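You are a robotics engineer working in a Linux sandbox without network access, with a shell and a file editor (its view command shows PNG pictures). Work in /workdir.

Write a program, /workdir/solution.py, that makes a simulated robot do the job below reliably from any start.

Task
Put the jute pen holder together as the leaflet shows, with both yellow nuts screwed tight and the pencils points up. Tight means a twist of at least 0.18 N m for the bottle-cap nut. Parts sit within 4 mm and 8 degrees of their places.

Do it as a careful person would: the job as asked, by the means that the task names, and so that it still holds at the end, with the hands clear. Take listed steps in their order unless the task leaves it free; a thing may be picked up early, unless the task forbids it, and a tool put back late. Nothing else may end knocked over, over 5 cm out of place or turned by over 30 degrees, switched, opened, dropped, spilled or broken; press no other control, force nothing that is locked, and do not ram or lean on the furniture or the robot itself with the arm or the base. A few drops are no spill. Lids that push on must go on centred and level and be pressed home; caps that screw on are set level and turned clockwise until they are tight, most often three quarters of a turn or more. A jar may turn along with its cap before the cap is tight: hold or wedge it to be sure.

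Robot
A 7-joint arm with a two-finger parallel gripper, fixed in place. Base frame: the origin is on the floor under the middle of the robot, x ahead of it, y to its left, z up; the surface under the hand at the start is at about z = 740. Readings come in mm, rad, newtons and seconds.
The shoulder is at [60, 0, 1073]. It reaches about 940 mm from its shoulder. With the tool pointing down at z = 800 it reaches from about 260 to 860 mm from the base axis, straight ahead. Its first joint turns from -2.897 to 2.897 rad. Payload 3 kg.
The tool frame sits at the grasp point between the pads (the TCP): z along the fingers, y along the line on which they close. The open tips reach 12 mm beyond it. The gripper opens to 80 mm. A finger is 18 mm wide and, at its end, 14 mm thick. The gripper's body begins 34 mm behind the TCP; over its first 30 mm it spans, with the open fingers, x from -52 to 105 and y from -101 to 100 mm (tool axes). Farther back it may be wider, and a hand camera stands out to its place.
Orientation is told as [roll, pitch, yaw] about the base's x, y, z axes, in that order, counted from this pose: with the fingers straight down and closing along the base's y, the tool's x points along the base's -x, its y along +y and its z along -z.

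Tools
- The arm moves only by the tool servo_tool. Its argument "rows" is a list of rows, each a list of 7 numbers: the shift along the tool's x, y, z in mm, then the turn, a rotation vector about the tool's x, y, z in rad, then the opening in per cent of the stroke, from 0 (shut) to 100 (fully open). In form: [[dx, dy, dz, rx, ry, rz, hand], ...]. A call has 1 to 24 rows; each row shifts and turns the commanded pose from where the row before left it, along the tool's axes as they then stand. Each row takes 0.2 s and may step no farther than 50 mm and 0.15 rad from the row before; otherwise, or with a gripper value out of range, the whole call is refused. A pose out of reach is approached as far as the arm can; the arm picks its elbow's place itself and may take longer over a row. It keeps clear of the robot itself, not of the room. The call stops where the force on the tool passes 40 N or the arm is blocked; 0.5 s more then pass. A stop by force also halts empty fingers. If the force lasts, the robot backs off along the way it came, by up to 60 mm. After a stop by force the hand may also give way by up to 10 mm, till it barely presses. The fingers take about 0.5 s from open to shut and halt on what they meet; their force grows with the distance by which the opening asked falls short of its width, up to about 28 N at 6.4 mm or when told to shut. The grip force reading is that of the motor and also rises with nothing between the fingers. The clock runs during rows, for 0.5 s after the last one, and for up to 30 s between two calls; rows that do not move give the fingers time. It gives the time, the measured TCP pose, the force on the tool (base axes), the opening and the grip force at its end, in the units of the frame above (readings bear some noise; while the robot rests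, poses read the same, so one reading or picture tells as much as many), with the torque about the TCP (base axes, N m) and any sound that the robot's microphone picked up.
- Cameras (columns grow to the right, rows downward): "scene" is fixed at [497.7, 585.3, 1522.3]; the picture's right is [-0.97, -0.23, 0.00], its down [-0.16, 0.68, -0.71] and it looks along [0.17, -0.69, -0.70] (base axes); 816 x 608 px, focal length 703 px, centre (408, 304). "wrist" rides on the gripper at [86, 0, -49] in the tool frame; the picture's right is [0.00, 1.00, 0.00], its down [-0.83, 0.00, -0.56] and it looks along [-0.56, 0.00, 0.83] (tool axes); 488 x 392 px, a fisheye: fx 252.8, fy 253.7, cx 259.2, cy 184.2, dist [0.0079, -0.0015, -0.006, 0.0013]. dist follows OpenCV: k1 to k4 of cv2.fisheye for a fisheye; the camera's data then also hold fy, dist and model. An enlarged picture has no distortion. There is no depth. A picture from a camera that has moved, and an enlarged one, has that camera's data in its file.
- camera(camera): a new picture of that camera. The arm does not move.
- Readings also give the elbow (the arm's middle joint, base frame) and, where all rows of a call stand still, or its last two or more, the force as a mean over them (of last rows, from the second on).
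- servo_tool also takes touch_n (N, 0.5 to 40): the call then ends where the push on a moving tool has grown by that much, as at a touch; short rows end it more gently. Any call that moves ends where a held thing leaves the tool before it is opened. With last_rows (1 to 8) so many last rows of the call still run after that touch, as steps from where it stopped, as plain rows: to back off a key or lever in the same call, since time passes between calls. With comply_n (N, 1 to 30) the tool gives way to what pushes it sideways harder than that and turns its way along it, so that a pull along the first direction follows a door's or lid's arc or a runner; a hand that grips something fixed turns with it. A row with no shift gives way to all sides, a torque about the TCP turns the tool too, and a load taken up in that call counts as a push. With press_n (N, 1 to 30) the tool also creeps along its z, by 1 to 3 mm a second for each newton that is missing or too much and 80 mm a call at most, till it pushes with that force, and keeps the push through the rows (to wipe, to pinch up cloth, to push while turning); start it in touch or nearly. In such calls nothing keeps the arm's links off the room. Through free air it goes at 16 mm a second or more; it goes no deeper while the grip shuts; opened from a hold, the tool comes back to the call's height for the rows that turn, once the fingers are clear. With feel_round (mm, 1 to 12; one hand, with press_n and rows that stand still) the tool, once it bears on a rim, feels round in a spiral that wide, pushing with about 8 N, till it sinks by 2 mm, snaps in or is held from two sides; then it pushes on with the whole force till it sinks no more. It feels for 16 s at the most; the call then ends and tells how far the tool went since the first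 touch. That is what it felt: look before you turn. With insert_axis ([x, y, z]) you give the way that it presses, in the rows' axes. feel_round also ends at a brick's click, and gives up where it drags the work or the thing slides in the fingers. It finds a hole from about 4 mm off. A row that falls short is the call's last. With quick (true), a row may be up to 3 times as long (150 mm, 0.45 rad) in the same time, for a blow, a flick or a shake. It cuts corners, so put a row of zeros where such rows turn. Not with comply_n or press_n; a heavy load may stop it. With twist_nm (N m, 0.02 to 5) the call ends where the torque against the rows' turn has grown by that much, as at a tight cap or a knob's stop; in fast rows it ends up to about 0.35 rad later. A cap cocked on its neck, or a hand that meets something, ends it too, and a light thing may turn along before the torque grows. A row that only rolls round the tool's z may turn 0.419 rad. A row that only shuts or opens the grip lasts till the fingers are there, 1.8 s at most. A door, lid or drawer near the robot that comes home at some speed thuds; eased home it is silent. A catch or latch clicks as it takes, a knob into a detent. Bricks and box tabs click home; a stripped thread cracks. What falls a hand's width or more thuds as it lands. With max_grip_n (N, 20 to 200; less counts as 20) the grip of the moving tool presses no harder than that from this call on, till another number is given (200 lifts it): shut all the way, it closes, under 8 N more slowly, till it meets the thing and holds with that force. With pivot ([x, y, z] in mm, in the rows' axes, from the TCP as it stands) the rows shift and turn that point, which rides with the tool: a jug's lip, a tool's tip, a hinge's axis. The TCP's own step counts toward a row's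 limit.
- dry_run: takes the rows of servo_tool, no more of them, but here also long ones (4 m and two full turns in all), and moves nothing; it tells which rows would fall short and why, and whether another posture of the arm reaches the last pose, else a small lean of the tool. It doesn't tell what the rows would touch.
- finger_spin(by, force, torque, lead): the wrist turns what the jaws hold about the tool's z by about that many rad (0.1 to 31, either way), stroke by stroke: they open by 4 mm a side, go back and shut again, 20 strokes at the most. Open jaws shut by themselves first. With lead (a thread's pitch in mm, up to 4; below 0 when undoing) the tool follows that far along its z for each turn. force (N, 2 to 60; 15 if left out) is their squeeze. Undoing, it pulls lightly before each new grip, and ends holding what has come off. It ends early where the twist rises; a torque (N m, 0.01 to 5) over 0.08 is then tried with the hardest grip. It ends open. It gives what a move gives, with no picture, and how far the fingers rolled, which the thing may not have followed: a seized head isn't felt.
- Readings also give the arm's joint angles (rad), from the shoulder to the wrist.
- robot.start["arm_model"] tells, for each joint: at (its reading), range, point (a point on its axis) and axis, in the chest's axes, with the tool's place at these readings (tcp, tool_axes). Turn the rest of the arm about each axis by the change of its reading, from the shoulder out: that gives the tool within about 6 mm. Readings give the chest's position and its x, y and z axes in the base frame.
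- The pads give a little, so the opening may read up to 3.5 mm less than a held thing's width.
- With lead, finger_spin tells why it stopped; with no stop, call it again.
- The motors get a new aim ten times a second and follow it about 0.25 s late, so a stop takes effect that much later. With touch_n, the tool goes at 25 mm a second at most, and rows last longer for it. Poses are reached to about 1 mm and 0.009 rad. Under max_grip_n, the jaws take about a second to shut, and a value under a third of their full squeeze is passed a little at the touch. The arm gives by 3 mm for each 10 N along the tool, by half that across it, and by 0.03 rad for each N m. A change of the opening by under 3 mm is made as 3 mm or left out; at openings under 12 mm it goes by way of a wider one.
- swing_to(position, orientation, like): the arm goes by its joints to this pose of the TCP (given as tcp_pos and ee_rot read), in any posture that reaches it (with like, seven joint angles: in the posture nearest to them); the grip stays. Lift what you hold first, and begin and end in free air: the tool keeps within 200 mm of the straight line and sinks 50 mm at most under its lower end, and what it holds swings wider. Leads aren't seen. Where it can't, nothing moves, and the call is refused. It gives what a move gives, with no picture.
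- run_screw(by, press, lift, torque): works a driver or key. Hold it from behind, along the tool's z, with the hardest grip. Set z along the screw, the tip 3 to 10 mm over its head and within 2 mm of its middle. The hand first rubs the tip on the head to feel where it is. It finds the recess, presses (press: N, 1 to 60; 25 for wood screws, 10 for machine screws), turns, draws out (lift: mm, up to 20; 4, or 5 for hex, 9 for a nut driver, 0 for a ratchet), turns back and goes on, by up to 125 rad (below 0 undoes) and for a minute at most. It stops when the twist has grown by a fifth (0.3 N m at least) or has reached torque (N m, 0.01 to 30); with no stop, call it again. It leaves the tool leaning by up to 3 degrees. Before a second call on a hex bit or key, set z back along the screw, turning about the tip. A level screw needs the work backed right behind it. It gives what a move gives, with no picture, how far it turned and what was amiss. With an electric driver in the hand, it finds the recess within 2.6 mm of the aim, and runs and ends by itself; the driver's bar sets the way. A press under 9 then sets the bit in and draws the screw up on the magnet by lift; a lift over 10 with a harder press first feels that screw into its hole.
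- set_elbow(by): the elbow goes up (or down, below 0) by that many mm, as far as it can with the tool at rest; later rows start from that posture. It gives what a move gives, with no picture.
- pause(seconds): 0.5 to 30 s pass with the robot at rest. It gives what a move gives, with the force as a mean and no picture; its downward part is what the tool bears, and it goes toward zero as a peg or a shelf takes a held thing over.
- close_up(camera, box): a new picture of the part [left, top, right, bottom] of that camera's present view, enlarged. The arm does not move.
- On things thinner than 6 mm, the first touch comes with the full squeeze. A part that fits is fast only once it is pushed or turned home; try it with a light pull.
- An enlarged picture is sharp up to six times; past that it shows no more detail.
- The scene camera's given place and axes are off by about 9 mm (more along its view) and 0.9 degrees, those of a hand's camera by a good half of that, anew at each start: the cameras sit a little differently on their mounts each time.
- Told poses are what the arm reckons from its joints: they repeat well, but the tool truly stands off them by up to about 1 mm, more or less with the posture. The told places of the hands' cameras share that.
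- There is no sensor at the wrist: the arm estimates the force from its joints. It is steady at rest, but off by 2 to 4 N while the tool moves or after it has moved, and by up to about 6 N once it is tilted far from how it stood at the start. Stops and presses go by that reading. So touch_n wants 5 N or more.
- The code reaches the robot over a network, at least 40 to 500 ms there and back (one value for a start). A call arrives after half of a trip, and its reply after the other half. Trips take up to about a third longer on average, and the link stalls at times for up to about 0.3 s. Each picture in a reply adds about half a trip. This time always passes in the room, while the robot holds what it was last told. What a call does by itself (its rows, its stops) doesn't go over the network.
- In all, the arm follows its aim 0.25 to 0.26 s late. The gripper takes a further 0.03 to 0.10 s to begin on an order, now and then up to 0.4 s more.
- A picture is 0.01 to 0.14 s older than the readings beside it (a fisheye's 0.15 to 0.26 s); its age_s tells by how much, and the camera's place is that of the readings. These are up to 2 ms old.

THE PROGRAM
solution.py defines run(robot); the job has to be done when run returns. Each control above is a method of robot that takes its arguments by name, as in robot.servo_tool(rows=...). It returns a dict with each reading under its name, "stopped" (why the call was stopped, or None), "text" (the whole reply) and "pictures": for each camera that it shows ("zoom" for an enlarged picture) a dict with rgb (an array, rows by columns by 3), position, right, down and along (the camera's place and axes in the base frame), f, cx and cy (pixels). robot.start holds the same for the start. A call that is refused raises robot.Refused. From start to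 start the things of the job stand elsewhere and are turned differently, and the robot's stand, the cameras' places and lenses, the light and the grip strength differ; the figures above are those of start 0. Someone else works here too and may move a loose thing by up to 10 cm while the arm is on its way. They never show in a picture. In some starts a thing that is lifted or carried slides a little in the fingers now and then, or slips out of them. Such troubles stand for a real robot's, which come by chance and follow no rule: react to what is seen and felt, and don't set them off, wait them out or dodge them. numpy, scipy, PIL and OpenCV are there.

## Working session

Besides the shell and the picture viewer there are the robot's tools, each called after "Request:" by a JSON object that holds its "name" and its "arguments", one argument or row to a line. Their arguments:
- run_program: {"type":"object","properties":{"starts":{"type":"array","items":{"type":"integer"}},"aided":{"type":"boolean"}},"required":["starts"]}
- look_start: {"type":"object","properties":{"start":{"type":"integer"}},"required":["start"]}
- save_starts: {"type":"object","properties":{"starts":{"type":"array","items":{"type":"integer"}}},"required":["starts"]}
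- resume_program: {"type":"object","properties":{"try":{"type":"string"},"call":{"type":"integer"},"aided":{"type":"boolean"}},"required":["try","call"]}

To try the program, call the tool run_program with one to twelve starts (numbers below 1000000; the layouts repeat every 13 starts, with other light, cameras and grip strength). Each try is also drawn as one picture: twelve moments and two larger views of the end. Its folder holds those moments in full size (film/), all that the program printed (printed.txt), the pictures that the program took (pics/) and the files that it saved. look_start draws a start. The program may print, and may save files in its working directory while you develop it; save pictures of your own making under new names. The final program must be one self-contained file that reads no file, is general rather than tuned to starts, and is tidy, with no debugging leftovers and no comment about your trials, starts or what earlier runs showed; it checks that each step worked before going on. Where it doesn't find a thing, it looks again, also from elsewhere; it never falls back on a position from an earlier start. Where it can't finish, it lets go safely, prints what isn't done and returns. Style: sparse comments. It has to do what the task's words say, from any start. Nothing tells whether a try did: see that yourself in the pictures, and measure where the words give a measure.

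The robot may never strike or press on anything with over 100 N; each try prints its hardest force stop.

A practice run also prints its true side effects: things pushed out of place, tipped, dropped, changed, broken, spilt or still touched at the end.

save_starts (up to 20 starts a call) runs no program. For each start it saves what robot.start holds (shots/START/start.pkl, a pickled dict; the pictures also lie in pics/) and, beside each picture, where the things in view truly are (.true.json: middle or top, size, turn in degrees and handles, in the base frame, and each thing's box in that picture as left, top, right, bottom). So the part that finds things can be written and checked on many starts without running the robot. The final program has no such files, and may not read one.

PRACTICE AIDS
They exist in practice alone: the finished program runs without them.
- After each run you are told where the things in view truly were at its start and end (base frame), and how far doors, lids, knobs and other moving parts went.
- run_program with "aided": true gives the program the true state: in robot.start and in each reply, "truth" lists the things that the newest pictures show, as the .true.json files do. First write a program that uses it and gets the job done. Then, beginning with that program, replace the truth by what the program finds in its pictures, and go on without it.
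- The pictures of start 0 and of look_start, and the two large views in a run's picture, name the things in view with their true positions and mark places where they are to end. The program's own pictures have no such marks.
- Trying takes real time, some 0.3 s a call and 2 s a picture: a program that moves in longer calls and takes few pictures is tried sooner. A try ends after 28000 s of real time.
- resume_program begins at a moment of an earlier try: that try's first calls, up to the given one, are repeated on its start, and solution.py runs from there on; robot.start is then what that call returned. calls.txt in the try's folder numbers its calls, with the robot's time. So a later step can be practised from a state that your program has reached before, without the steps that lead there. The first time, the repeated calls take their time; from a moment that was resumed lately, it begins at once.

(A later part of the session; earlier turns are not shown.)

```bash
cd /workdir && cat src/k_job.py
```

```text
# ---------------------------------------------------------------- the leaflet's steps

class Step:
    """A part, its seat on the base, and the heights at which it must pass something on its way down."""

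    def __init__(self, kind, seat, gates=(), play=1.3, host=None, drop=0, screw=False, cost=0):
        self.kind, self.seat, self.gates = kind, seat, gates
        self.play, self.host, self.drop, self.screw, self.cost = play, host, drop, screw, cost
        self.turned = self.detours = 0

    def __str__(self):
        return ("tighten the " if self.screw else "fit the ") + self.kind


def leaflet():
    tall, short = SLAB + TALL, SLAB + SHORT
    yoke, cross = SLAB + REEL, short + EARS - DIVIDER
    cans = {"tall can": (-CAN_X, tall), "short can": (CAN_X, short)}
    steps = [Step(kind, flat(cans[kind][0], ROW, SLAB), [(COLLAR_TOP, "base")]) for kind in ("short can", "tall can")]
    steps += [Step("reel", flat(s * STUD_X, ROW, SLAB), [(STUD_TOP, "base")], 1.0) for s in SIDES]
    steps += [Step("yoke", flat(0, ROW, yoke), [(tall, "tall can"), (short, "short can"), (STUD_TOP, "base")], 1.1)]
    for s in SIDES[::-1]:
        steps += [Step("nut", flat(s * STUD_X, ROW, yoke + YOKE + THREAD), [(STUD_TOP, "base")], 1.1),
                  Step("nut", flat(s * STUD_X, ROW, yoke + YOKE), screw=True)]
    for paint, host, layer in (("red", "tall can", 0), ("green", "short can", 0),
                               ("green", "tall can", 1), ("red", "short can", 1)):
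        (u, top), height = cans[host], yoke + YOKE + layer * BANGLE
        steps.append(Step(paint + " bangle", flat(u, ROW, height), [(top, host)], 1.3, host, top - height - 14))
    steps.append(Step("orange divider", flat(CAN_X, ROW, cross), [(short, "short can")], 1.3, "short can", 10))
    steps.append(Step("blue divider", flat(CAN_X, ROW, cross, np.pi / 2),
                      [(cross + DIVIDER, "orange divider"), (cross + DIVIDER / 2, "orange divider")],
                      0.8, "short can", 10))
    return steps + [Step(paint + " pencil", flat(i * HOLE_X, HOLE_Y, SLAB + 2), [(BLOCK_TOP, "base")], 1.0)
                    for i, paint in ((-1, "red"), (0, "yellow"), (1, "blue"))]


THREAD, PITCH = 3.0, 1.0
TIGHT, JAMMED = 0.27, 1.3
SQUEEZE = 14
# sideways tries at a gate, in units of the play: towards the camera and across
NUDGES = ((0, 0), (0, 0), (1, 0), (-1, 0), (2, 0), (-2, 0), (0, 1), (0, -1), (3.5, 0), (-3.5, 0))


class Job:
    def __init__(self, robot):
        self.arm = Arm(robot)
        self.eyes = Eyes(self.arm)
        self.world = World(740.0)
        self.mover = Mover(self.arm, self.eyes, self.world)
        self.scout = Scout(self.arm, self.eyes, self.mover, self.world)
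        self.left = leaflet()
        self.surveyed = False
        self.grasp = None   # how the held part was taken
        self.chances = 0    # tries left with this grip
        self.astray = None  # a part whose place is in doubt

    def targets(self, thing, steps):
        return [Target(self.arm.kin, self.world, thing, step) for step in steps]

    def stopovers(self, thing, *attitudes):
        """Where a part can be left to get a better grip on it: upright if possible, else lying, else as given."""
        world, kind = self.world, thing.kind
        spot, sky, to_base = world.free_spot(thing, self.arm.kin.shoulder), world.skyline(thing), world.base.pose.inv()
        found = [Step(kind, to_base * self.scout.frame.up(16))] if kind == "yoke" else []
        steady = [rest.R for rest, _ in rests(kind)[:1 if kind.endswith(("yoke", "pencil")) else 2]]
        for rank, attitude in enumerate(steady + list(attitudes)):
            alike = len(grasps(kind)[1]) > 2 and attitude[2, 2] > 0.999
            for yaw in ROUND[::36 if alike else 5]:
                turn = rot(EZ * yaw) @ attitude
                points = part(kind, Pose(R=turn)).points()
                place = spot - (*points[:, :2].mean(0), points[:, 2].min() - 0.5)
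                if kind != "yoke" or sky.headroom(points + place) > 0:
                    found.append(Step(kind, to_base * Pose(place, turn), drop=12, cost=12 * rank + 8 * (kind == "yoke")))
        return found

    # ------------------------------------------------------------ taking

    def plan(self, thing, *steps, rough=False):
        return plan_move(self.arm.kin, self.world, thing, self.targets(thing, steps), rough)

    def plan_aside(self, thing):
        return self.plan(thing, *self.stopovers(thing))

    def blockers(self, thing):
        """The loose parts that keep the hand from a part, the likeliest first."""
        world = self.world
        loose, world.loose = world.loose, [thing]
        plan = self.plan(thing) or self.plan(thing, rough=True)
        world.loose = loose
        room = {other: clearance(HAND + fingers(plan[1].opening), plan[1].pose, other.points())
                for other in loose if plan and other is not thing}
        return sorted((other for other in room if room[other] < 5), key=room.get)

    def choose(self, things, step):
        """A part with a grasp and a stance to take it in, and whether it can go straight to its seat."""
        things = sorted(things, key=lambda thing: np.linalg.norm(thing.pose.p - self.arm.kin.shoulder))
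        awkward = []
        for thing in things:
            plan = self.plan(thing, step)
            if plan and (sum(p.cost for p in plan) < 11 or step.detours or step.kind.endswith(("yoke", "pencil"))):
                return thing, *plan, True
            awkward += [(thing, *plan, True)] if plan else []
        for thing in things:
            plan = self.plan_aside(thing) or (not awkward and self.plan(thing, rough=True))
            if plan:
                return thing, *plan, False
        if awkward:
            return awkward[0]
        for other in self.blockers(things[0]):
            plan = self.plan_aside(other)
            if plan:
                return other, *plan, False
        self.doubt(things[0])
        raise Setback(f"the {step.kind} cannot be gripped where it is")

    def doubt(self, thing):
        self.world.loose.remove(thing)
        self.astray = thing

    def hover(self, thing, stance, sure):
        """Goes over a part and looks at it. Gives the pose to grip it in, or None if it is not there."""
        tips = stance.pose([(x, y * stance.opening / 2, 12) for x in (-9, 9) for y in SIDES])[:, 2].min()
        rise = way_out(stance.pose) * (thing.points()[:, 2].max() + 32 - tips)
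        self.mover.travel(stance.pose.moved(rise), stance.joints, stance.opening)
        seen, share = self.scout.recognise(thing, [self.eyes.zoom(thing.points()[::20], 22)], 10)
        if share < sure:
            return None
        before, thing.pose = thing.pose, seen.pose
        return thing.pose * before.inv() * stance.pose

    def descend(self, pose):
        arm, out = self.arm, way_out(pose)
        self.mover.go(pose.moved(out * ((arm.pose.p - pose.p) @ out - 18)), step=9, rest=1)
        arm.feel(pose, 4, 8, 2)
        if np.linalg.norm(arm.pose.p - pose.p) > 3.5:
            self.world.mishaps.append(pose)
            raise Setback("the hand met something on its way down")

    def close_on(self, width, **limit):
        arm, opening = self.arm, self.arm.opening
        arm.grip(width - SQUEEZE, **limit)
        if not arm.holds() or arm.width > width + 4:
            arm.grip(opening)
            raise Setback("the grip missed")

    def withdraw(self, height):
        start = self.arm.pose
        self.mover.go(start.moved(way_out(start) * 20), step=7, rest=0, free=False)
        self.mover.go(start.moved(way_out(start) * height), step=15)

    def take(self, thing, grasp, pose, shift):
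        arm, height = self.arm, (self.arm.pose.p - pose.p) @ way_out(pose)
        self.descend(pose)
        off = pose.inv()(arm.pose.p) * (1, 0, 1)
        self.close_on(grasp.width)
        self.world.loose.remove(thing)
        self.grasp, self.mover.held = grasp, thing.at(Pose(-off) * grasp.pose.inv())
        if np.any(shift):
            self.mover.go(arm.pose.up(1), pose.moved(shift + EZ), step=5)
        self.withdraw(height)

    def fetch(self, step):
        things = [thing for thing in self.world.loose if thing.kind == step.kind]
        if not things:
            return self.scout.search(step.kind, self.scout.frame((0, -150, 0)))
        thing, grasp, stance, direct = self.choose(things, step)
        pose = self.hover(thing, stance, self.scout.sure)
        if pose is None:
            self.doubt(thing)
        elif np.linalg.norm(pose.p - stance.pose.p) < 4 and angle_between(pose, stance.pose) < 0.06:
            self.chances = 3 if direct else 0
            self.take(thing, grasp, pose, stance.exit)

    # ------------------------------------------------------------ fitting

    def in_hand(self):
        return self.mover.held.at(self.arm.pose * self.mover.held.pose)

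    def look_in_hand(self, view, others):
        """Measures how the part sits between the fingers; it may have slid."""
        held, across, up = self.mover.held, view.tool.R[:, 1], way_out(view.tool)
        thing = held.at(view.tool * held.pose)
        pads = Pose(view.tool(EZ * PAD), np.column_stack([np.cross(across, up), across, up]))
        if held.kind.endswith("can"):
            thing.solids = [solid.squashed(min(1, (view.width + 0.3) / 50)) for solid in held.solids]
        if held.kind == "yoke":
            seen, share = match(thing, [view], pads, (2, 0.4, 2, 0.015, 0.05, 0.015), others,
                                grid(6, i0=(9, 1), i2=(9, 1), i4=(0.18, 0.02)), step=1.0)
        else:
            # One camera tells little of depth, so a part is taken to have sunk straight down unless more shows.
            seen, share = match(thing, [view], pads, (0.05, 0.4, 3, 0.01, 0.002, 0.01), others,
                                grid(6, i2=(12, 0.5)), (1.5, 1.0, 0.8), 1.0)
        for sunk, turn in ((0, 0), (20, 0), (0, 0.35), (0, -0.35), (0, 0.7), (0, -0.7)):
            if share < 0.4:
                guess = thing.at(pads * Pose(-EZ * sunk, rot(EY * turn)) * pads.inv() * thing.pose)
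                other, better = match(guess, [view], pads, (5, 0.6, 5, 0.03, 0.1, 0.03), others,
                                      grid(6, i0=(14, 1.4), i2=(14, 1.4), i4=(0.18, 0.02)), step=1.0)
                if better > share + 0.2:
                    seen, share = other, better
        if share > 0.2:
            held.pose = view.tool.inv() * seen.pose
        elif self.chances >= 0:
            raise Setback(f"the {held.kind} does not sit in the hand as it should")

    def look_at_load(self, focus, margin):
        """A close-up of the held part and of these points."""
        points = self.in_hand().points()
        points = points[points[:, 2] < max(self.arm.pose.p[2] + 12, points[:, 2].min() + 10)][::20]
        view = self.eyes.zoom(np.vstack([points, focus]), margin)
        self.look_in_hand(view, self.world.around(np.reshape(focus, (-1, 3)).mean(0)))
        return view

    def sight(self, step, gate):
        """Looks at the part and at what it has to pass; gives the latter's offset from its place."""
        world, (height, name) = self.world, gate
        mate, focus = world.mounted(name), world.base.pose((*step.seat.p[:2], height))
        view = self.look_at_load(focus, 22)
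        turn = 0.03 if name.endswith("divider") else 0.002
        seen, share = match(mate, [view], Pose(focus), (1.0, 1.0, 0.6, turn / 2, turn / 2, turn),
                            [self.in_hand(), *world.around(focus, mate)],
                            grid(6, i0=(3.5, 0.5), i1=(3.5, 0.5)), (1.5, 1.0, 0.8), 1.0)
        return ((seen.pose * mate.pose.inv())(focus) - focus) * (1, 1, 0) * (share > 0.25)

    def tool_at(self, step, stance, height, offset=(0, 0, 0)):
        """The tool's pose that holds the part over its seat with its foot at that height above the table."""
        seat = (self.world.base.pose * step.seat).up(height - step.seat.p[2]).moved(offset)
        return seat * Pose(R=rot(EZ * stance.spin)) * self.mover.held.pose.inv()

    def foot(self):
        return self.in_hand().pose.p[2] - self.world.table

    def check_hold(self, step, stance):
        """The stance was chosen for a certain hold; it may leave no room once the part has slid."""
        moved = self.mover.held.pose * self.grasp.pose
        shift, turn = np.linalg.norm(moved.p), np.linalg.norm(rotvec(moved.R))
        now = Stance(self.tool_at(step, stance, step.seat.p[2] + stance.lift + 2), stance.spin, 0)
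        if turn > 0.16 or ((shift > 3 or turn > 0.04) and not self.targets(self.in_hand(), [step])[0].admits(now, self.grasp.width)):
            raise Setback(f"the {self.mover.held.kind} has slid in the fingers")

    def note_touch(self, height):
        """A part that has met a gate has its foot at that height, which tells how far it is from the camera."""
        pose, error = self.in_hand().pose, height - self.foot()
        ray = unit(pose.p - self.arm.pose(EYE))
        if 0.8 < abs(error) < 9:
            self.mover.held.pose = self.arm.pose.inv() * pose.moved(ray * error / min(ray[2], -0.5))

    def pass_gate(self, step, stance, gate, depth):
        """Brings the part through a gate; gives the offset at which it went."""
        mover, height = self.mover, gate[0]
        toward = unit((self.arm.pose(EYE) - self.in_hand().pose.p) * (1, 1, 0))
        for along, across in NUDGES:
            offset = self.sight(step, gate) + step.play * (along * toward + across * np.cross(EZ, toward))
            self.check_hold(step, stance)
            for gap in (6, 3):
                if self.foot() > height + gap + 1 or gap == 3:
                    mover.go(self.tool_at(step, stance, height + gap, offset), step=6)
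            before = mover.held.pose
            mover.feel(self.tool_at(step, stance, depth, offset), 1.5, 6)
            if self.foot() < height - 3.2:
                self.look_at_load(self.in_hand().pose.p, 15)
                if self.foot() < height - 3.2 and angle_between(before, mover.held.pose) < 0.035:
                    return offset
            elif step.kind != "yoke":
                self.note_touch(height)
            mover.go(self.arm.pose.up(max(2, height + 9 - self.foot())), step=5)
        raise Setback(f"the {step.kind} does not pass the {gate[1]}")

    def lower(self, step, stance):
        """Brings the part from above into its seat, or as near to it as the hand can follow."""
        mover, offset, end = self.mover, np.zeros(3), step.seat.p[2] + stance.lift
        for gate in step.gates:
            if self.foot() > gate[0] + 20:
                mover.go(self.tool_at(step, stance, gate[0] + (15 if gate is step.gates[0] else 8), offset), step=6)
            offset = self.pass_gate(step, stance, gate, max(gate[0] - 7, end + 1))
        if not step.gates:
            mover.go(self.tool_at(step, stance, end + 25), step=6)
        for _ in range(4):
            if self.foot() > end + 9:
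                mover.feel(self.arm.pose.up(end + 4 - self.foot()), 4, 8, 0)
            mover.feel(self.arm.pose.up(end - (stance.lift == 0) - self.foot()), 1.5, 6)
            if self.foot() < end + (3.5 if step.gates else 6):
                return
        if self.chances > 1 and step.gates:
            raise Setback(f"the {step.kind} sticks on its way down")

    def place(self, step, stance):
        """Takes the held part to a seat and lets it go there."""
        arm, mover, world = self.arm, self.mover, self.world
        entry = step.gates[0][0] if step.gates else step.seat.p[2] + stance.lift
        mover.travel(self.tool_at(step, stance, entry + 42), stance.joints)
        view = self.look_at_load(world.base.points()[::200] if step.gates else self.in_hand().pose.p, 10)
        if step.gates and not self.scout.locate_base(view, 8, self.in_hand()):
            self.scout.find_base()
            raise Setback("the base was not where it had been")
        self.check_hold(step, stance)
        self.lower(step, stance)
        top, mover.held = self.in_hand().points()[:, 2].max(), None
        thing = part(step.kind, world.base.pose * step.seat * Pose(R=rot(EZ * stance.spin)))
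        arm.grip(max(stance.opening, 13))
        return thing, max(top + 35 - arm.pose.p[2], 45)

    def deliver(self, step):
        """Takes the held part to its seat or, when this grip is spent, to a stopover."""
        self.chances -= 1
        if self.chances < 0:
            self.look_at_load(self.in_hand().pose.p, 15)
        thing, self.grasp.pose = self.in_hand(), self.mover.held.pose.inv()
        stance = self.chances >= 0 and plan_put(self.targets(thing, [step]), self.grasp)
        stance = stance or plan_put(self.targets(thing, self.stopovers(thing, thing.pose.R)), self.grasp)
        if not stance:
            self.chances = 1
            raise Setback(f"there is no way to put the {thing.kind} down")
        thing, height = self.place(stance.step, stance)
        step.detours += 1
        if stance.step is step or np.sin(2 * thing.pose.lean) > 0.02:
            self.astray = thing
        else:
            self.world.loose.append(thing)
        self.withdraw(height)

    def inspect(self, thing):
        """Looks at a seat; gives the part as seen in or above it, or None."""
        centre = middle(thing)
        view = self.eyes.zoom(np.vstack([thing.points()[::20], centre + EZ * 20]), 15)
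        others = self.world.around(centre, thing)
        seen, share = match(thing, [view], Pose(centre), (1.2, 1.2, 6, 0.04, 0.04, 0.04), others,
                            grid(6, i0=(2, 1), i1=(2, 1), i2=(8, 0.7)), step=1.0)
        return seen if share > (0.45 if thing.solids[0].paint in CLOSE_TO_WOOD else 0.27) else None

    def verify(self, thing, step):
        """Whether a part is in its seat, and how it was seen. If need be, looks at the base and from other sides."""
        for turn in (None, 0, 70):
            if turn is not None:
                self.scout.face(thing, turn)
                if not self.scout.locate_base(self.eyes.zoom(self.world.base.points()[::200], 10), 8, thing):
                    self.scout.find_base()
            thing.pose = self.world.base.pose * step.seat
            seen = self.inspect(thing)
            off = middle(seen) - middle(thing) if seen else EZ * 99
            if np.linalg.norm(off) < 4 and angle_between(seen.pose, thing.pose) < 0.12 and off[2] * step.screw < 2.2:
                return True, seen
        return False, seen

    def trace(self, step):
        """Finds out what has become of a part that is out of the hand; tells whether it is in its seat."""
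        thing, near = part(step.kind, self.world.base.pose * step.seat), middle(self.astray)
        close = self.astray.kind == step.kind and np.linalg.norm((near - middle(thing))[:2]) < 50
        seated, seen = self.verify(thing, step) if close else (False, None)
        if seated:
            self.world.fitted.append(thing)
        elif seen:
            self.world.loose.append(seen)
        else:
            self.scout.search(self.astray.kind, near)
        self.astray = None
        return seated

    # ------------------------------------------------------------ screwing

    def stroke(self, home, stance, axis, testing):
        """Grips the nut, turns it and lets go. A testing stroke begins slowly and tells whether the nut is tight."""
        arm = self.arm

        def arc(end, step, press=0):
            start = angle_between(home, arm.aim)
            angles = np.linspace(start, end, int(abs(end - start) / step) + 2)[1:]
            return [home.turned(-angle, axis).up(-press) for angle in angles]

        if angle_between(home, arm.pose) > 0.05:
            self.mover.go(*arc(0, 0.145), turn=0.149, rest=1)
        if np.linalg.norm((arm.pose.p - home.p)[:2]) > 0.9:
            self.mover.go(home, rest=1)
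        self.close_on(30, max_grip_n=30)
        tight = testing and not arm.move(*arc(0.3, 0.03), rest=0, free=False, twist_nm=TIGHT)
        # The hand springs back after a stop, so it always goes on clockwise, with the pads slipping if need be.
        self.mover.go(*arc(0.55 if tight else stance.stroke, 0.06 if tight else 0.145, press=1),
                      turn=0.149, rest=0, free=False, twist_nm=JAMMED)
        arm.grip(stance.opening, max_grip_n=200)
        return tight

    def tighten(self, step):
        """Turns the last nut down its stud till it has stood up to the test twist twice running."""
        nut, seat = self.world.fitted[-1], self.world.base.pose * step.seat
        stance = plan_strokes(self.arm.kin, self.world, nut, seat)
        if not stance:
            raise Setback("there is no room to turn the nut")
        stance.pose = nut.pose * seat.inv() * stance.pose
        home = self.hover(nut, stance, 0.35)
        if home is None:
            self.scout.find_base()
            raise Setback("the nut is not to be seen on its stud")
        self.descend(home)
        full, passed = THREAD / PITCH * 2 * np.pi, 0
        while passed < 2:
            if step.turned > 2 * full:
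                step.turned = 1.5 * full
                raise Setback("the nut does not come tight")
            passed = passed + 1 if self.stroke(home, stance, nut.pose.p, step.turned > 0.85 * full) else 0
            sunk = PITCH * np.clip(full - step.turned, 0, stance.stroke) / (2 * np.pi)
            step.turned, home, nut.pose = step.turned + stance.stroke, home.up(-sunk), nut.pose.up(-sunk)
        step.turned = full
        self.withdraw(50)
        self.scout.locate_base(self.eyes.zoom(self.world.base.points()[::200], 10), 8)
        if not self.verify(nut, step)[0]:
            raise Setback("the nut is not down on the yoke")
        return True

    # ------------------------------------------------------------ the whole job

    def do(self, step):
        """One attempt at a step; tells whether it is done."""
        if not self.surveyed:
            self.scout.survey()
            self.surveyed = True
        if step.screw:
            return self.tighten(step)
        if not self.mover.held and not self.astray:
            self.fetch(step)
        if self.mover.held:
            self.deliver(step)
        return bool(self.astray) and self.trace(step)

    def recover(self):
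        """Gets the hand clear after a setback, and notes a part that it has lost."""
        arm, mover = self.arm, self.mover
        if mover.held and not arm.gripping:
            self.astray, mover.held = self.in_hand(), None
            arm.grip(self.grasp.width + 8)
        elif arm.gripping and not mover.held:
            arm.grip(arm.width + 8)
        points = arm.pose(mover.outline())
        rise = np.clip(25 - self.world.skyline().headroom(points), 0, 130)
        if rise > 1:
            arm.move(arm.pose.moved(way_out(arm.pose) * rise), step=5, touch_n=12)

    def assemble(self):
        while self.left:
            for attempt in range(20):
                self.scout.sure = 0.58 - 0.008 * attempt
                try:
                    if self.do(self.left[0]):
                        break
                except (Setback, ValueError, self.arm.robot.Refused) as setback:
                    print(f"Trying to {self.left[0]}: {setback}.")
                    self.recover()
            else:
                return
            self.left.pop(0)
            self.world.mishaps.clear()

    def stand_back(self):
        """Puts down whatever is still in the hand, and lifts the hand clear."""
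        arm = self.arm
        try:
            if self.mover.held:
                self.chances = 0
                self.deliver(self.left[0])
        except (Setback, ValueError, arm.robot.Refused):
            arm.move(arm.pose.up(self.world.table - arm.pose.p[2]), step=5, touch_n=6)
            arm.grip(self.grasp.width + 14)
        arm.move(arm.pose.up(60), step=5, touch_n=12)


def run(robot):
    job = Job(robot)
    job.assemble()
    job.stand_back()
    print("Not done: " + ", ".join(map(str, job.left)) + "." if job.left else "The pen holder is assembled.")
```

```bash
cd /workdir && cat src/a_core.py src/b_view.py src/c_solid.py src/d_parts.py
```

```text
"""Assembles the jute pen holder: cans, reels, yoke, nuts, bangles, dividers, pencils."""
import functools
import itertools

import cv2
import numpy as np
from scipy import ndimage
from scipy.spatial import cKDTree
from scipy.spatial.transform import Rotation

EX, EY, EZ = np.eye(3)
DOWN = np.diag([-1.0, 1.0, -1.0])
DEG = np.pi / 180


class Setback(Exception):
    """Something went wrong that another attempt may put right."""


# ---------------------------------------------------------------- geometry

def unit(v):
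    v = np.asarray(v, float)
    return v / np.maximum(np.linalg.norm(v, axis=-1, keepdims=True), 1e-12)


def wrap(angle):
    return (angle + np.pi) % (2 * np.pi) - np.pi


def rot(vector):
    x, y, z = vector
    angle = (x * x + y * y + z * z) ** 0.5
    if angle < 1e-12:
        return np.eye(3)
    k = np.array([[0, -z, y], [z, 0, -x], [-y, x, 0]]) / angle
    return np.eye(3) + np.sin(angle) * k + (1 - np.cos(angle)) * (k @ k)


def rotvec(matrix):
    return Rotation.from_matrix(matrix).as_rotvec()


def angle_between(a, b):
    return np.linalg.norm(rotvec(a.R.T @ b.R))


class Pose:
    def __init__(self, p=(0, 0, 0), R=None):
        self.p = np.array(p, float)
        self.R = np.eye(3) if R is None else np.array(R, float)

    def __mul__(self, other):
        return Pose(self.p + self.R @ other.p, self.R @ other.R)

    def __call__(self, points):
        return np.asarray(points, float) @ self.R.T + self.p

    def inv(self):
        return Pose(-self.R.T @ self.p, self.R.T)

    def coordinates(self, points):
        """The x, y and z of points in this frame."""
        return [points @ axis - self.p @ axis for axis in self.R.T]

    def moved(self, shift):
        return Pose(self.p + shift, self.R)

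    def up(self, height):
        return self.moved(EZ * height)

    def turned(self, angle, about):
        turn = rot(EZ * angle)
        return Pose(about + turn @ (self.p - about), turn @ self.R)

    def nudged(self, d):
        return self * Pose(d[:3], rot(d[3:6]))

    @property
    def yaw(self):
        return np.arctan2(self.R[1, 0], self.R[0, 0])

    @property
    def lean(self):
        return np.arccos(np.clip(abs(self.R[2, 2]), 0, 1))


def flat(x, y, z, yaw=0.0):
    return Pose((x, y, z), rot(EZ * yaw))


def tool_axes(yaw, tilt=0.0, roll=0.0):
    """Fingers down; a positive tilt lowers the camera's side."""
    return rot(EZ * yaw) @ rot(-EY * tilt) @ rot(EX * roll) @ DOWN


def reading_pose(reading):
    return Pose(reading["tcp_pos"], Rotation.from_euler("xyz", reading["ee_rot"]).as_matrix() @ DOWN)


# ---------------------------------------------------------------- kinematics

ARM_STRETCHED, ARM_FOLDED, ARM_RADIUS, WRIST_OFFSET, WRIST_LENGTH = 719, 235, 62, 88, 207


class Kinematics:
    def __init__(self, start):
        model = start["arm_model"]
        chest = Pose(start["chest position"], np.array(start["chest axes"]).T)
        self.at = np.array(model["at"])
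        self.range = np.array(model["range"])
        self.range[3, 0] = 0.45
        self.points = chest(model["point"])
        self.axes = unit(np.array(model["axis"]) @ chest.R.T)
        self.tool = reading_pose(start)
        self.shoulder = self.points[0]

    def forward(self, q):
        """The tool's pose and each joint's point and axis."""
        R, t = np.eye(3), np.zeros(3)
        points, axes = np.empty((7, 3)), np.empty((7, 3))
        for i in range(7):
            points[i], axes[i] = R @ self.points[i] + t, R @ self.axes[i]
            turn = rot(self.axes[i] * (q[i] - self.at[i]))
            t = t + R @ (self.points[i] - turn @ self.points[i])
            R = R @ turn
        return Pose(t, R) * self.tool, points, axes

    def solve(self, goal, q, margin=0.04, steps=40):
        """Joint angles near q that reach the goal, or None."""
        q = np.array(q, float)
        low, high = self.range[:, 0] + margin, self.range[:, 1] - margin
        for _ in range(steps):
            pose, points, axes = self.forward(q)
            error = np.r_[(goal.p - pose.p) / 300, rotvec(goal.R @ pose.R.T)]
            if np.abs(error).max() < 1e-3:
                return q
            jacobian = np.vstack([np.cross(axes, pose.p - points).T / 300, axes.T])
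            free = np.ones(7, bool)
            for _ in range(3):
                part = jacobian * free
                step = part.T @ np.linalg.solve(part @ part.T + 1e-3 * np.eye(6), error)
                stuck = ((q <= low) & (step < 0)) | ((q >= high) & (step > 0))
                if not stuck.any():
                    break
                free &= ~stuck
            q = np.clip(q + step * min(1, 0.4 / max(np.abs(step).max(), 1e-9)), low, high)
        return None

    def azimuth(self, point):
        return np.arctan2(point[1] - self.shoulder[1], point[0] - self.shoulder[0])

    def slack(self, goal):
        """How much farther (mm) the arm could stretch or fold at this pose."""
        x, y, z = goal.inv()(self.shoulder)
        length = np.hypot(np.hypot(x, y) - WRIST_OFFSET, z + WRIST_LENGTH)
        return min(ARM_STRETCHED - length, length - ARM_FOLDED)

    def posture(self, goal):
        """Joint angles with the elbow up that reach the goal, or None."""
        if self.slack(goal) < 0:
            return None
        azimuth = self.azimuth(goal((0, 0, -WRIST_LENGTH)))
        roll = wrap(azimuth - np.arctan2(-goal.R[0, 1], goal.R[1, 1]) + 0.78) - 0.78
        return self.solve(goal, [azimuth, 0, 0, 2.1, 0, 1.0, np.clip(roll, -3.5, 1.95)])

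    def strain(self, q):
        """Grows as a joint nears its limit or the wrist straightens."""
        room = np.minimum(q - self.range[:, 0], self.range[:, 1] - q)
        return 8 * np.maximum(0, 0.25 - np.delete(room, 3)).sum() + 4 * max(0, 0.35 - abs(q[5]))

    def limbs(self, q):
        """Middles of balls that cover elbow, forearm and wrist."""
        tool, points, axes = self.forward(q)
        elbow, wrist = points[3], points[5]
        return np.vstack([np.linspace(elbow, wrist, 5), elbow + np.outer(SIDES, 60 * axes[3]),
                          np.linspace((elbow + wrist) / 2 + 50 * axes[5], wrist + 72 * axes[5], 3),
                          tool([(0, 0, -200), (0, 0, -250)])])


# ---------------------------------------------------------------- pictures

class View:
    """A picture, the camera's told pose and, for the wrist camera, the tool's pose."""

    def __init__(self, picture, mount=None, width=None):
        self.rgb = np.asarray(picture["rgb"])[..., :3].astype(np.float32)
        u, _, vt = np.linalg.svd(np.array([picture["right"], picture["down"], picture["along"]]).T)
        self.told = Pose(picture["position"], u @ vt)
        self.camera = self.told
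        self.tool = self.told * mount.inv() if mount else None
        self.width = width
        self.f = np.array([picture["f"], picture.get("fy", picture["f"])])
        self.centre = np.array([picture["cx"], picture["cy"]])
        self.dist = picture.get("dist") if picture.get("model") == "fisheye" else None

    def pixels(self, local):
        """Pixel coordinates of points given in the camera's axes."""
        if self.dist is None:
            xy = local[..., :2] / np.maximum(local[..., 2:], 1e-3)
        else:
            r = np.maximum(np.linalg.norm(local[..., :2], axis=-1, keepdims=True), 1e-9)
            t = np.arctan2(r, local[..., 2:])
            xy = local[..., :2] / r * t * np.polyval([*self.dist[::-1], 1], t * t)
        return xy * self.f + self.centre - 0.5

    def project(self, points, camera=None):
        camera = camera or self.camera
        return self.pixels((np.asarray(points, float) - camera.p) @ camera.R)

    def rays(self, uv):
        """Directions of pixels in the camera's axes."""
        xy = (uv + 0.5 - self.centre) / self.f
        if self.dist is None:
            return unit(np.column_stack([xy, np.ones(len(xy))]))
        r = np.maximum(np.linalg.norm(xy, axis=1), 1e-9)
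        t = np.linspace(0, 1.5, 200)
        t = np.interp(r, t * np.polyval([*self.dist[::-1], 1], t * t), t)
        return np.column_stack([xy / r[:, None] * np.sin(t)[:, None], np.cos(t)])

    def render(self, things):
        """Depth and paint of these things at every third pixel."""
        h, w = self.rgb.shape[:2]
        uv = np.mgrid[1:h:3, 1:w:3][::-1]
        rays = self.rays(uv.reshape(2, -1).T)
        depth, paint, _ = cast(things, self.camera.p, rays @ self.camera.R.T)
        return np.where(rays[:, 2] > 0.5, depth, 0).reshape(uv.shape[1:]), paint.reshape(uv.shape[1:])

    def uncovered(self, things, spare=1):
        """Which pixels show none of these things."""
        free = ndimage.minimum_filter(np.isinf(self.render(things)[0]), 2 * spare + 1)
        return cv2.resize(free.astype(np.uint8), self.rgb.shape[1::-1], interpolation=cv2.INTER_NEAREST) > 0

    def inside(self, uv, border=1):
        h, w = self.rgb.shape[:2]
        u, v = uv[..., 0], uv[..., 1]
        return (u >= border) & (v >= border) & (u <= w - 1 - border) & (v <= h - 1 - border)

    def sample(self, uv, image=None):
        image = self.rgb if image is None else image
        grid = np.clip(uv, -1e4, 1e4).astype(np.float32).reshape(-1, uv.shape[-2], 2)
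        out = cv2.remap(image, grid, None, cv2.INTER_LINEAR, borderMode=cv2.BORDER_REPLICATE)
        return out.reshape(uv.shape[:-1] + image.shape[2:])


# ---------------------------------------------------------------- solids

class Solid:
    """A box or an upright cylinder of one paint, perhaps with holes."""

    def __init__(self, round_, pose, half, paint, holes=()):
        self.round, self.pose, self.half = round_, pose, np.array(half, float)
        self.paint, self.holes = paint, holes

    def squashed(self, factor):
        return Solid(self.round, self.pose, self.half * (1, factor, 1), self.paint,
                     [hole.squashed(factor) for hole in self.holes])

    def span(self, origin, rays):
        """Where rays enter and leave it."""
        o, d = (origin - self.pose.p) @ self.pose.R, rays @ self.pose.R
        d = np.where(np.abs(d) < 1e-9, 1e-9, d)
        a, b = (-self.half - o) / d, (self.half - o) / d
        enter, leave = np.minimum(a, b).max(1), np.maximum(a, b).min(1)
        if self.round:
            o, d = o[:2] / self.half[:2], d[:, :2] / self.half[:2]
            dd = (d ** 2).sum(1)
            middle = -(d @ o) / dd
            square = middle ** 2 - (o @ o - 1) / dd
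            root = np.sqrt(np.maximum(square, 0))
            enter = np.where(square > 0, np.maximum(enter, middle - root), np.inf)
            leave = np.minimum(leave, middle + root)
        return enter, leave

    def hit(self, origin, rays):
        """Depth and paint of what rays meet first."""
        enter, leave = self.span(origin, rays)
        paint = np.full(len(rays), self.paint, "U8")
        for hole in self.holes:
            a, b = hole.span(origin, rays)
            through = (a <= enter + 1e-3) & (b > enter)
            enter = np.where(through, b + 1e-3, enter)
            paint[through] = hole.paint
        return np.where((enter < leave) & (enter > 0), enter, np.inf), paint

    def edges(self, eye, step):
        """Points and tangents along its rims and outlines."""
        lines = []
        points, tangents = [], []
        if self.round:
            a, b, h = self.half
            angles = np.linspace(0, 2 * np.pi, max(16, int(2 * np.pi * a / step)), endpoint=False)
            c, s = np.cos(angles), np.sin(angles)
            for z in (-h, h):
                points.append(np.column_stack([a * c, b * s, np.full(len(c), z)]))
                tangents.append(unit(np.column_stack([-a * s, b * c, 0 * c])))
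            e = (eye - self.pose.p) @ self.pose.R / self.half
            away = np.hypot(e[0], e[1])
            if away > 1:
                for side in (-1, 1):
                    angle = np.arctan2(e[1], e[0]) + side * np.arccos(1 / away)
                    lines.append((np.array([a * np.cos(angle), b * np.sin(angle), 0]), 2))
        else:
            for axis in range(3):
                for signs in itertools.product((-1, 1), repeat=2):
                    lines.append((np.insert(signs, axis, 0) * self.half, axis))
        for middle, axis in lines:
            n = max(1, int(2 * self.half[axis] / step))
            along = ((np.arange(n) + 0.5) / n * 2 - 1) * self.half[axis]
            points.append(middle + np.outer(along, np.eye(3)[axis]))
            tangents.append(np.tile(np.eye(3)[axis], (n, 1)))
        return self.pose(np.vstack(points)), np.vstack(tangents) @ self.pose.R.T

    def cloud(self):
        step = 3 if self.half.max() < 140 else 10
        x, y, z = (np.linspace(-h, h, int(2 * h / step) + 2) for h in self.half)
        if self.round:
            r = self.half[0]
            turns = np.linspace(0, 2 * np.pi, int(2 * np.pi * r / step) + 6, endpoint=False)
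            polar = [(r, h) for h in z] + [(a, h) for a in np.arange(r - step, 0, -step) for h in z[[0, -1]]]
            points = np.vstack([np.column_stack([a * np.cos(turns), a * np.sin(turns), h + 0 * turns])
                                for a, h in polar])
        else:
            faces = (x[[0, -1]], y, z), (x, y[[0, -1]], z), (x, y, z[[0, -1]])
            points = np.vstack([np.stack(np.meshgrid(*face), -1).reshape(-1, 3) for face in faces])
        points = self.pose(points)
        return points[self.distance(points) < 0.1]

    def distance(self, points):
        x, y, z = np.abs(self.pose.coordinates(points))
        a, b, c = self.half
        gaps = np.array([np.hypot(x, y) - b, z - c] if self.round else [x - a, y - b, z - c])
        distance = np.sqrt((np.maximum(gaps, 0) ** 2).sum(0)) + np.minimum(gaps.max(0), 0)
        for hole in self.holes:
            if hole.half[0] > 15:
                distance = np.maximum(distance, hole.half[0] - np.hypot(*hole.pose.coordinates(points)[:2]))
        return distance


def box(xs, ys, zs, paint="", holes=()):
    limits = np.array([xs, ys, zs], float)
    return Solid(False, Pose(limits.mean(1)), np.abs(limits[:, 1] - limits[:, 0]) / 2, paint, holes)


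def disc(radius, zs, paint="", at=(0, 0), holes=()):
    return Solid(True, Pose((*at, np.mean(zs))), (radius, radius, (zs[1] - zs[0]) / 2), paint, holes)


def tube(outer, inner, zs, paint, at=(0, 0), lining=None):
    return disc(outer, zs, paint, at, [disc(inner, zs, lining or paint, at)])


class Thing:
    def __init__(self, kind, solids, pose):
        self.kind, self.solids, self.pose = kind, solids, pose

    def points(self):
        return self.pose(np.vstack([solid.cloud for solid in self.solids]))

    def at(self, pose):
        return Thing(self.kind, self.solids, pose)

    def distance(self, points):
        local = self.pose.inv()(points)
        return np.min([solid.distance(local) for solid in self.solids], 0)


def cast(things, eye, rays):
    """Depth, paint and owner of what each ray meets first."""
    depth = np.full(len(rays), np.inf)
    paint = np.full(len(rays), "", "U8")
    owner = np.full(len(rays), -1)
    for i, thing in enumerate(things):
        origin, local = thing.pose.inv()(eye), rays @ thing.pose.R
        for solid in thing.solids:
            d, p = solid.hit(origin, local)
            nearer = d < depth
            depth[nearer], paint[nearer], owner[nearer] = d[nearer], p[nearer], i
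    return depth, paint, owner


# ---------------------------------------------------------------- the kit and the hand (mm)

SIDES = (-1, 1)
SLAB, BLOCK_TOP, COLLAR_TOP, STUD_TOP = 18, 46, 30, 66
ROW, CAN_X, STUD_X, HOLE_Y, HOLE_X = 16, 33, 105, -41, 42
TALL, SHORT, REEL, YOKE, NUT, BANGLE, DIVIDER, EARS, PENCIL = 117, 70, 34, 5, 15, 12, 56, 16, 135


def countersunk(at):
    return disc(5.5, (BLOCK_TOP - 1.25, BLOCK_TOP), "block", at), disc(4.35, (SLAB + 2, BLOCK_TOP - 1.25), "hole", at)


def can(height):
    return [disc(24.9, (1.5, height - 0.8), "twine", holes=[disc(21.1, (2, height - 0.8), "copper")])]


def divider(paint, slot_up):
    thick, middle, top = (-1.9, 1.9), DIVIDER / 2, DIVIDER
    solids = [box((s * 2.5, s * 19.7), thick, (0, top - EARS), paint) for s in SIDES]
    solids += [box((s * 2.5, s * 25), thick, (top - EARS, top), paint) for s in SIDES]
    return solids + [box((-2.6, 2.6), thick, (0, middle) if slot_up else (middle, top), paint)]


def pencil(paint):
    """Its z runs from the butt to the point."""
    cone = [disc(3.2 - 0.56 * i, (116.5 + 3 * i, 119.5 + 3 * i), "cedar") for i in range(4)]
    return [disc(3.5, (0, 116.5), paint), *cone, disc(0.7, (128.5, PENCIL))]


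SHAPES = {
    "base": [
        box((-124.7, 124.7), (-54.8, 54.8), (2.6, SLAB), "marble"),
        box((-61.9, 61.9), (HOLE_Y - 10.8, HOLE_Y + 10.8), (SLAB, BLOCK_TOP), "block",
            [hole for i in (-1, 0, 1) for hole in countersunk((i * HOLE_X, HOLE_Y))]),
        *(tube(29.25, 26.4, (SLAB, COLLAR_TOP - 1.3), "brass", (s * CAN_X, ROW)) for s in SIDES),
        *(disc(2.95, (SLAB, STUD_TOP - 0.8), "steel", (s * STUD_X, ROW)) for s in SIDES)],
    "tall can": can(TALL),
    "short can": can(SHORT),
    "reel": [disc(13.4, (0.2, 3.6), "beech"),
             disc(12.7, (3.6, REEL - 3.8), "thread", holes=[disc(3.6, (5, REEL - 3.8), "hole")]),
             disc(13.4, (REEL - 3.8, REEL - 0.3), "beech", holes=[disc(3.6, (0, REEL - 0.3), "hole")])],
    "yoke": [box((-66, 66), (-34.1, 34.1), (0.8, 4.2), "teal",
                 [disc(26.35, (0.8, 4.2), "teal", (s * CAN_X, 0)) for s in SIDES]),
             *(box((s * 66, s * 121), (-16.1, 16.1), (0.8, 4.2), "teal",
                   [disc(4.1, (0.8, 4.2), "teal", (s * STUD_X, 0))]) for s in SIDES)],
    "nut": [disc(14.95, (0.3, NUT - 0.8), "yellow"), disc(14.7, (0.29, 0.3), "rim"),
            disc(13.1, (0.28, 0.29), "insert"), disc(3.2, (0.27, 0.28), "hole")],
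    "red bangle": [tube(29.85, 26.3, (0.9, BANGLE - 1.1), "red")],
    "green bangle": [tube(29.85, 26.3, (0.9, BANGLE - 1.1), "green")],
    "orange divider": divider("orange", True),
    "blue divider": divider("blue", False),
    "leaflet": [Solid(False, Pose(R=rot(EX * -28.5 * DEG)) * Pose((0, 1, 150)), (211, 1, 150), "paper"),
                box((-211, 211), (150, 230), (0, 120))],
    "cradle": [*(box((s * 55, s * 65), (-34, 34), (0, 16)) for s in SIDES), box((-55, 55), (-7, 7), (0, 6))],
    "divider rack": [box((-30, 30), (-41, 41), (0, 17))],
    "pencil rack": [box((-43, 43), (-51, 51), (0, 4)),
                    *(box((s * 33, s * 43), (-51, 51), (4, 14.5)) for s in SIDES)],
    **{paint + " pencil": pencil(paint) for paint in ("red", "yellow", "blue")},
}


def part(kind, pose):
    return Thing(kind, SHAPES[kind], pose)


def fingers(opening, painted=False):
    pad, side = ("pad", "finger") if painted else ("", "")
    solids = []
    for s in SIDES:
        y = opening / 2
        solids += [box((-8.5, 8.5), (s * y, s * (y + 9.8)), (-5.5, 10.2), pad),
                   box((-8.5, 8.5), (s * (y + 9.8), s * (y + 14.8)), (-5.5, 10.2), side),
                   box((-10.5, 10.5), (s * (y + 8), s * (y + 20)), (-16, -4.5)),
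                   box((-11, 11), (s * (y + 10), s * (y + 26)), (-36, -16))]
    return solids


PALM = [box((-20, 20), (-101, 101), (-50, -34)), box((-25, 25), (-103, 101), (-80, -50)),
        box((-31, 31), (-104, 101), (-112, -80)), box((-52, -28), (-17, 17), (-85, -44))]
CAMERA = [Solid(False, Pose((87, 0, -64), rot(EY * -34 * DEG)), (13, 13, 13), ""),
          Solid(False, Pose((54, 0, -82), rot(EY * -24 * DEG)), (28, 6, 6), "")]
HAND = [*PALM, *CAMERA, disc(45, (-175, -108)), box((-22, 22), (-100, 96), (-152, -112))]
```

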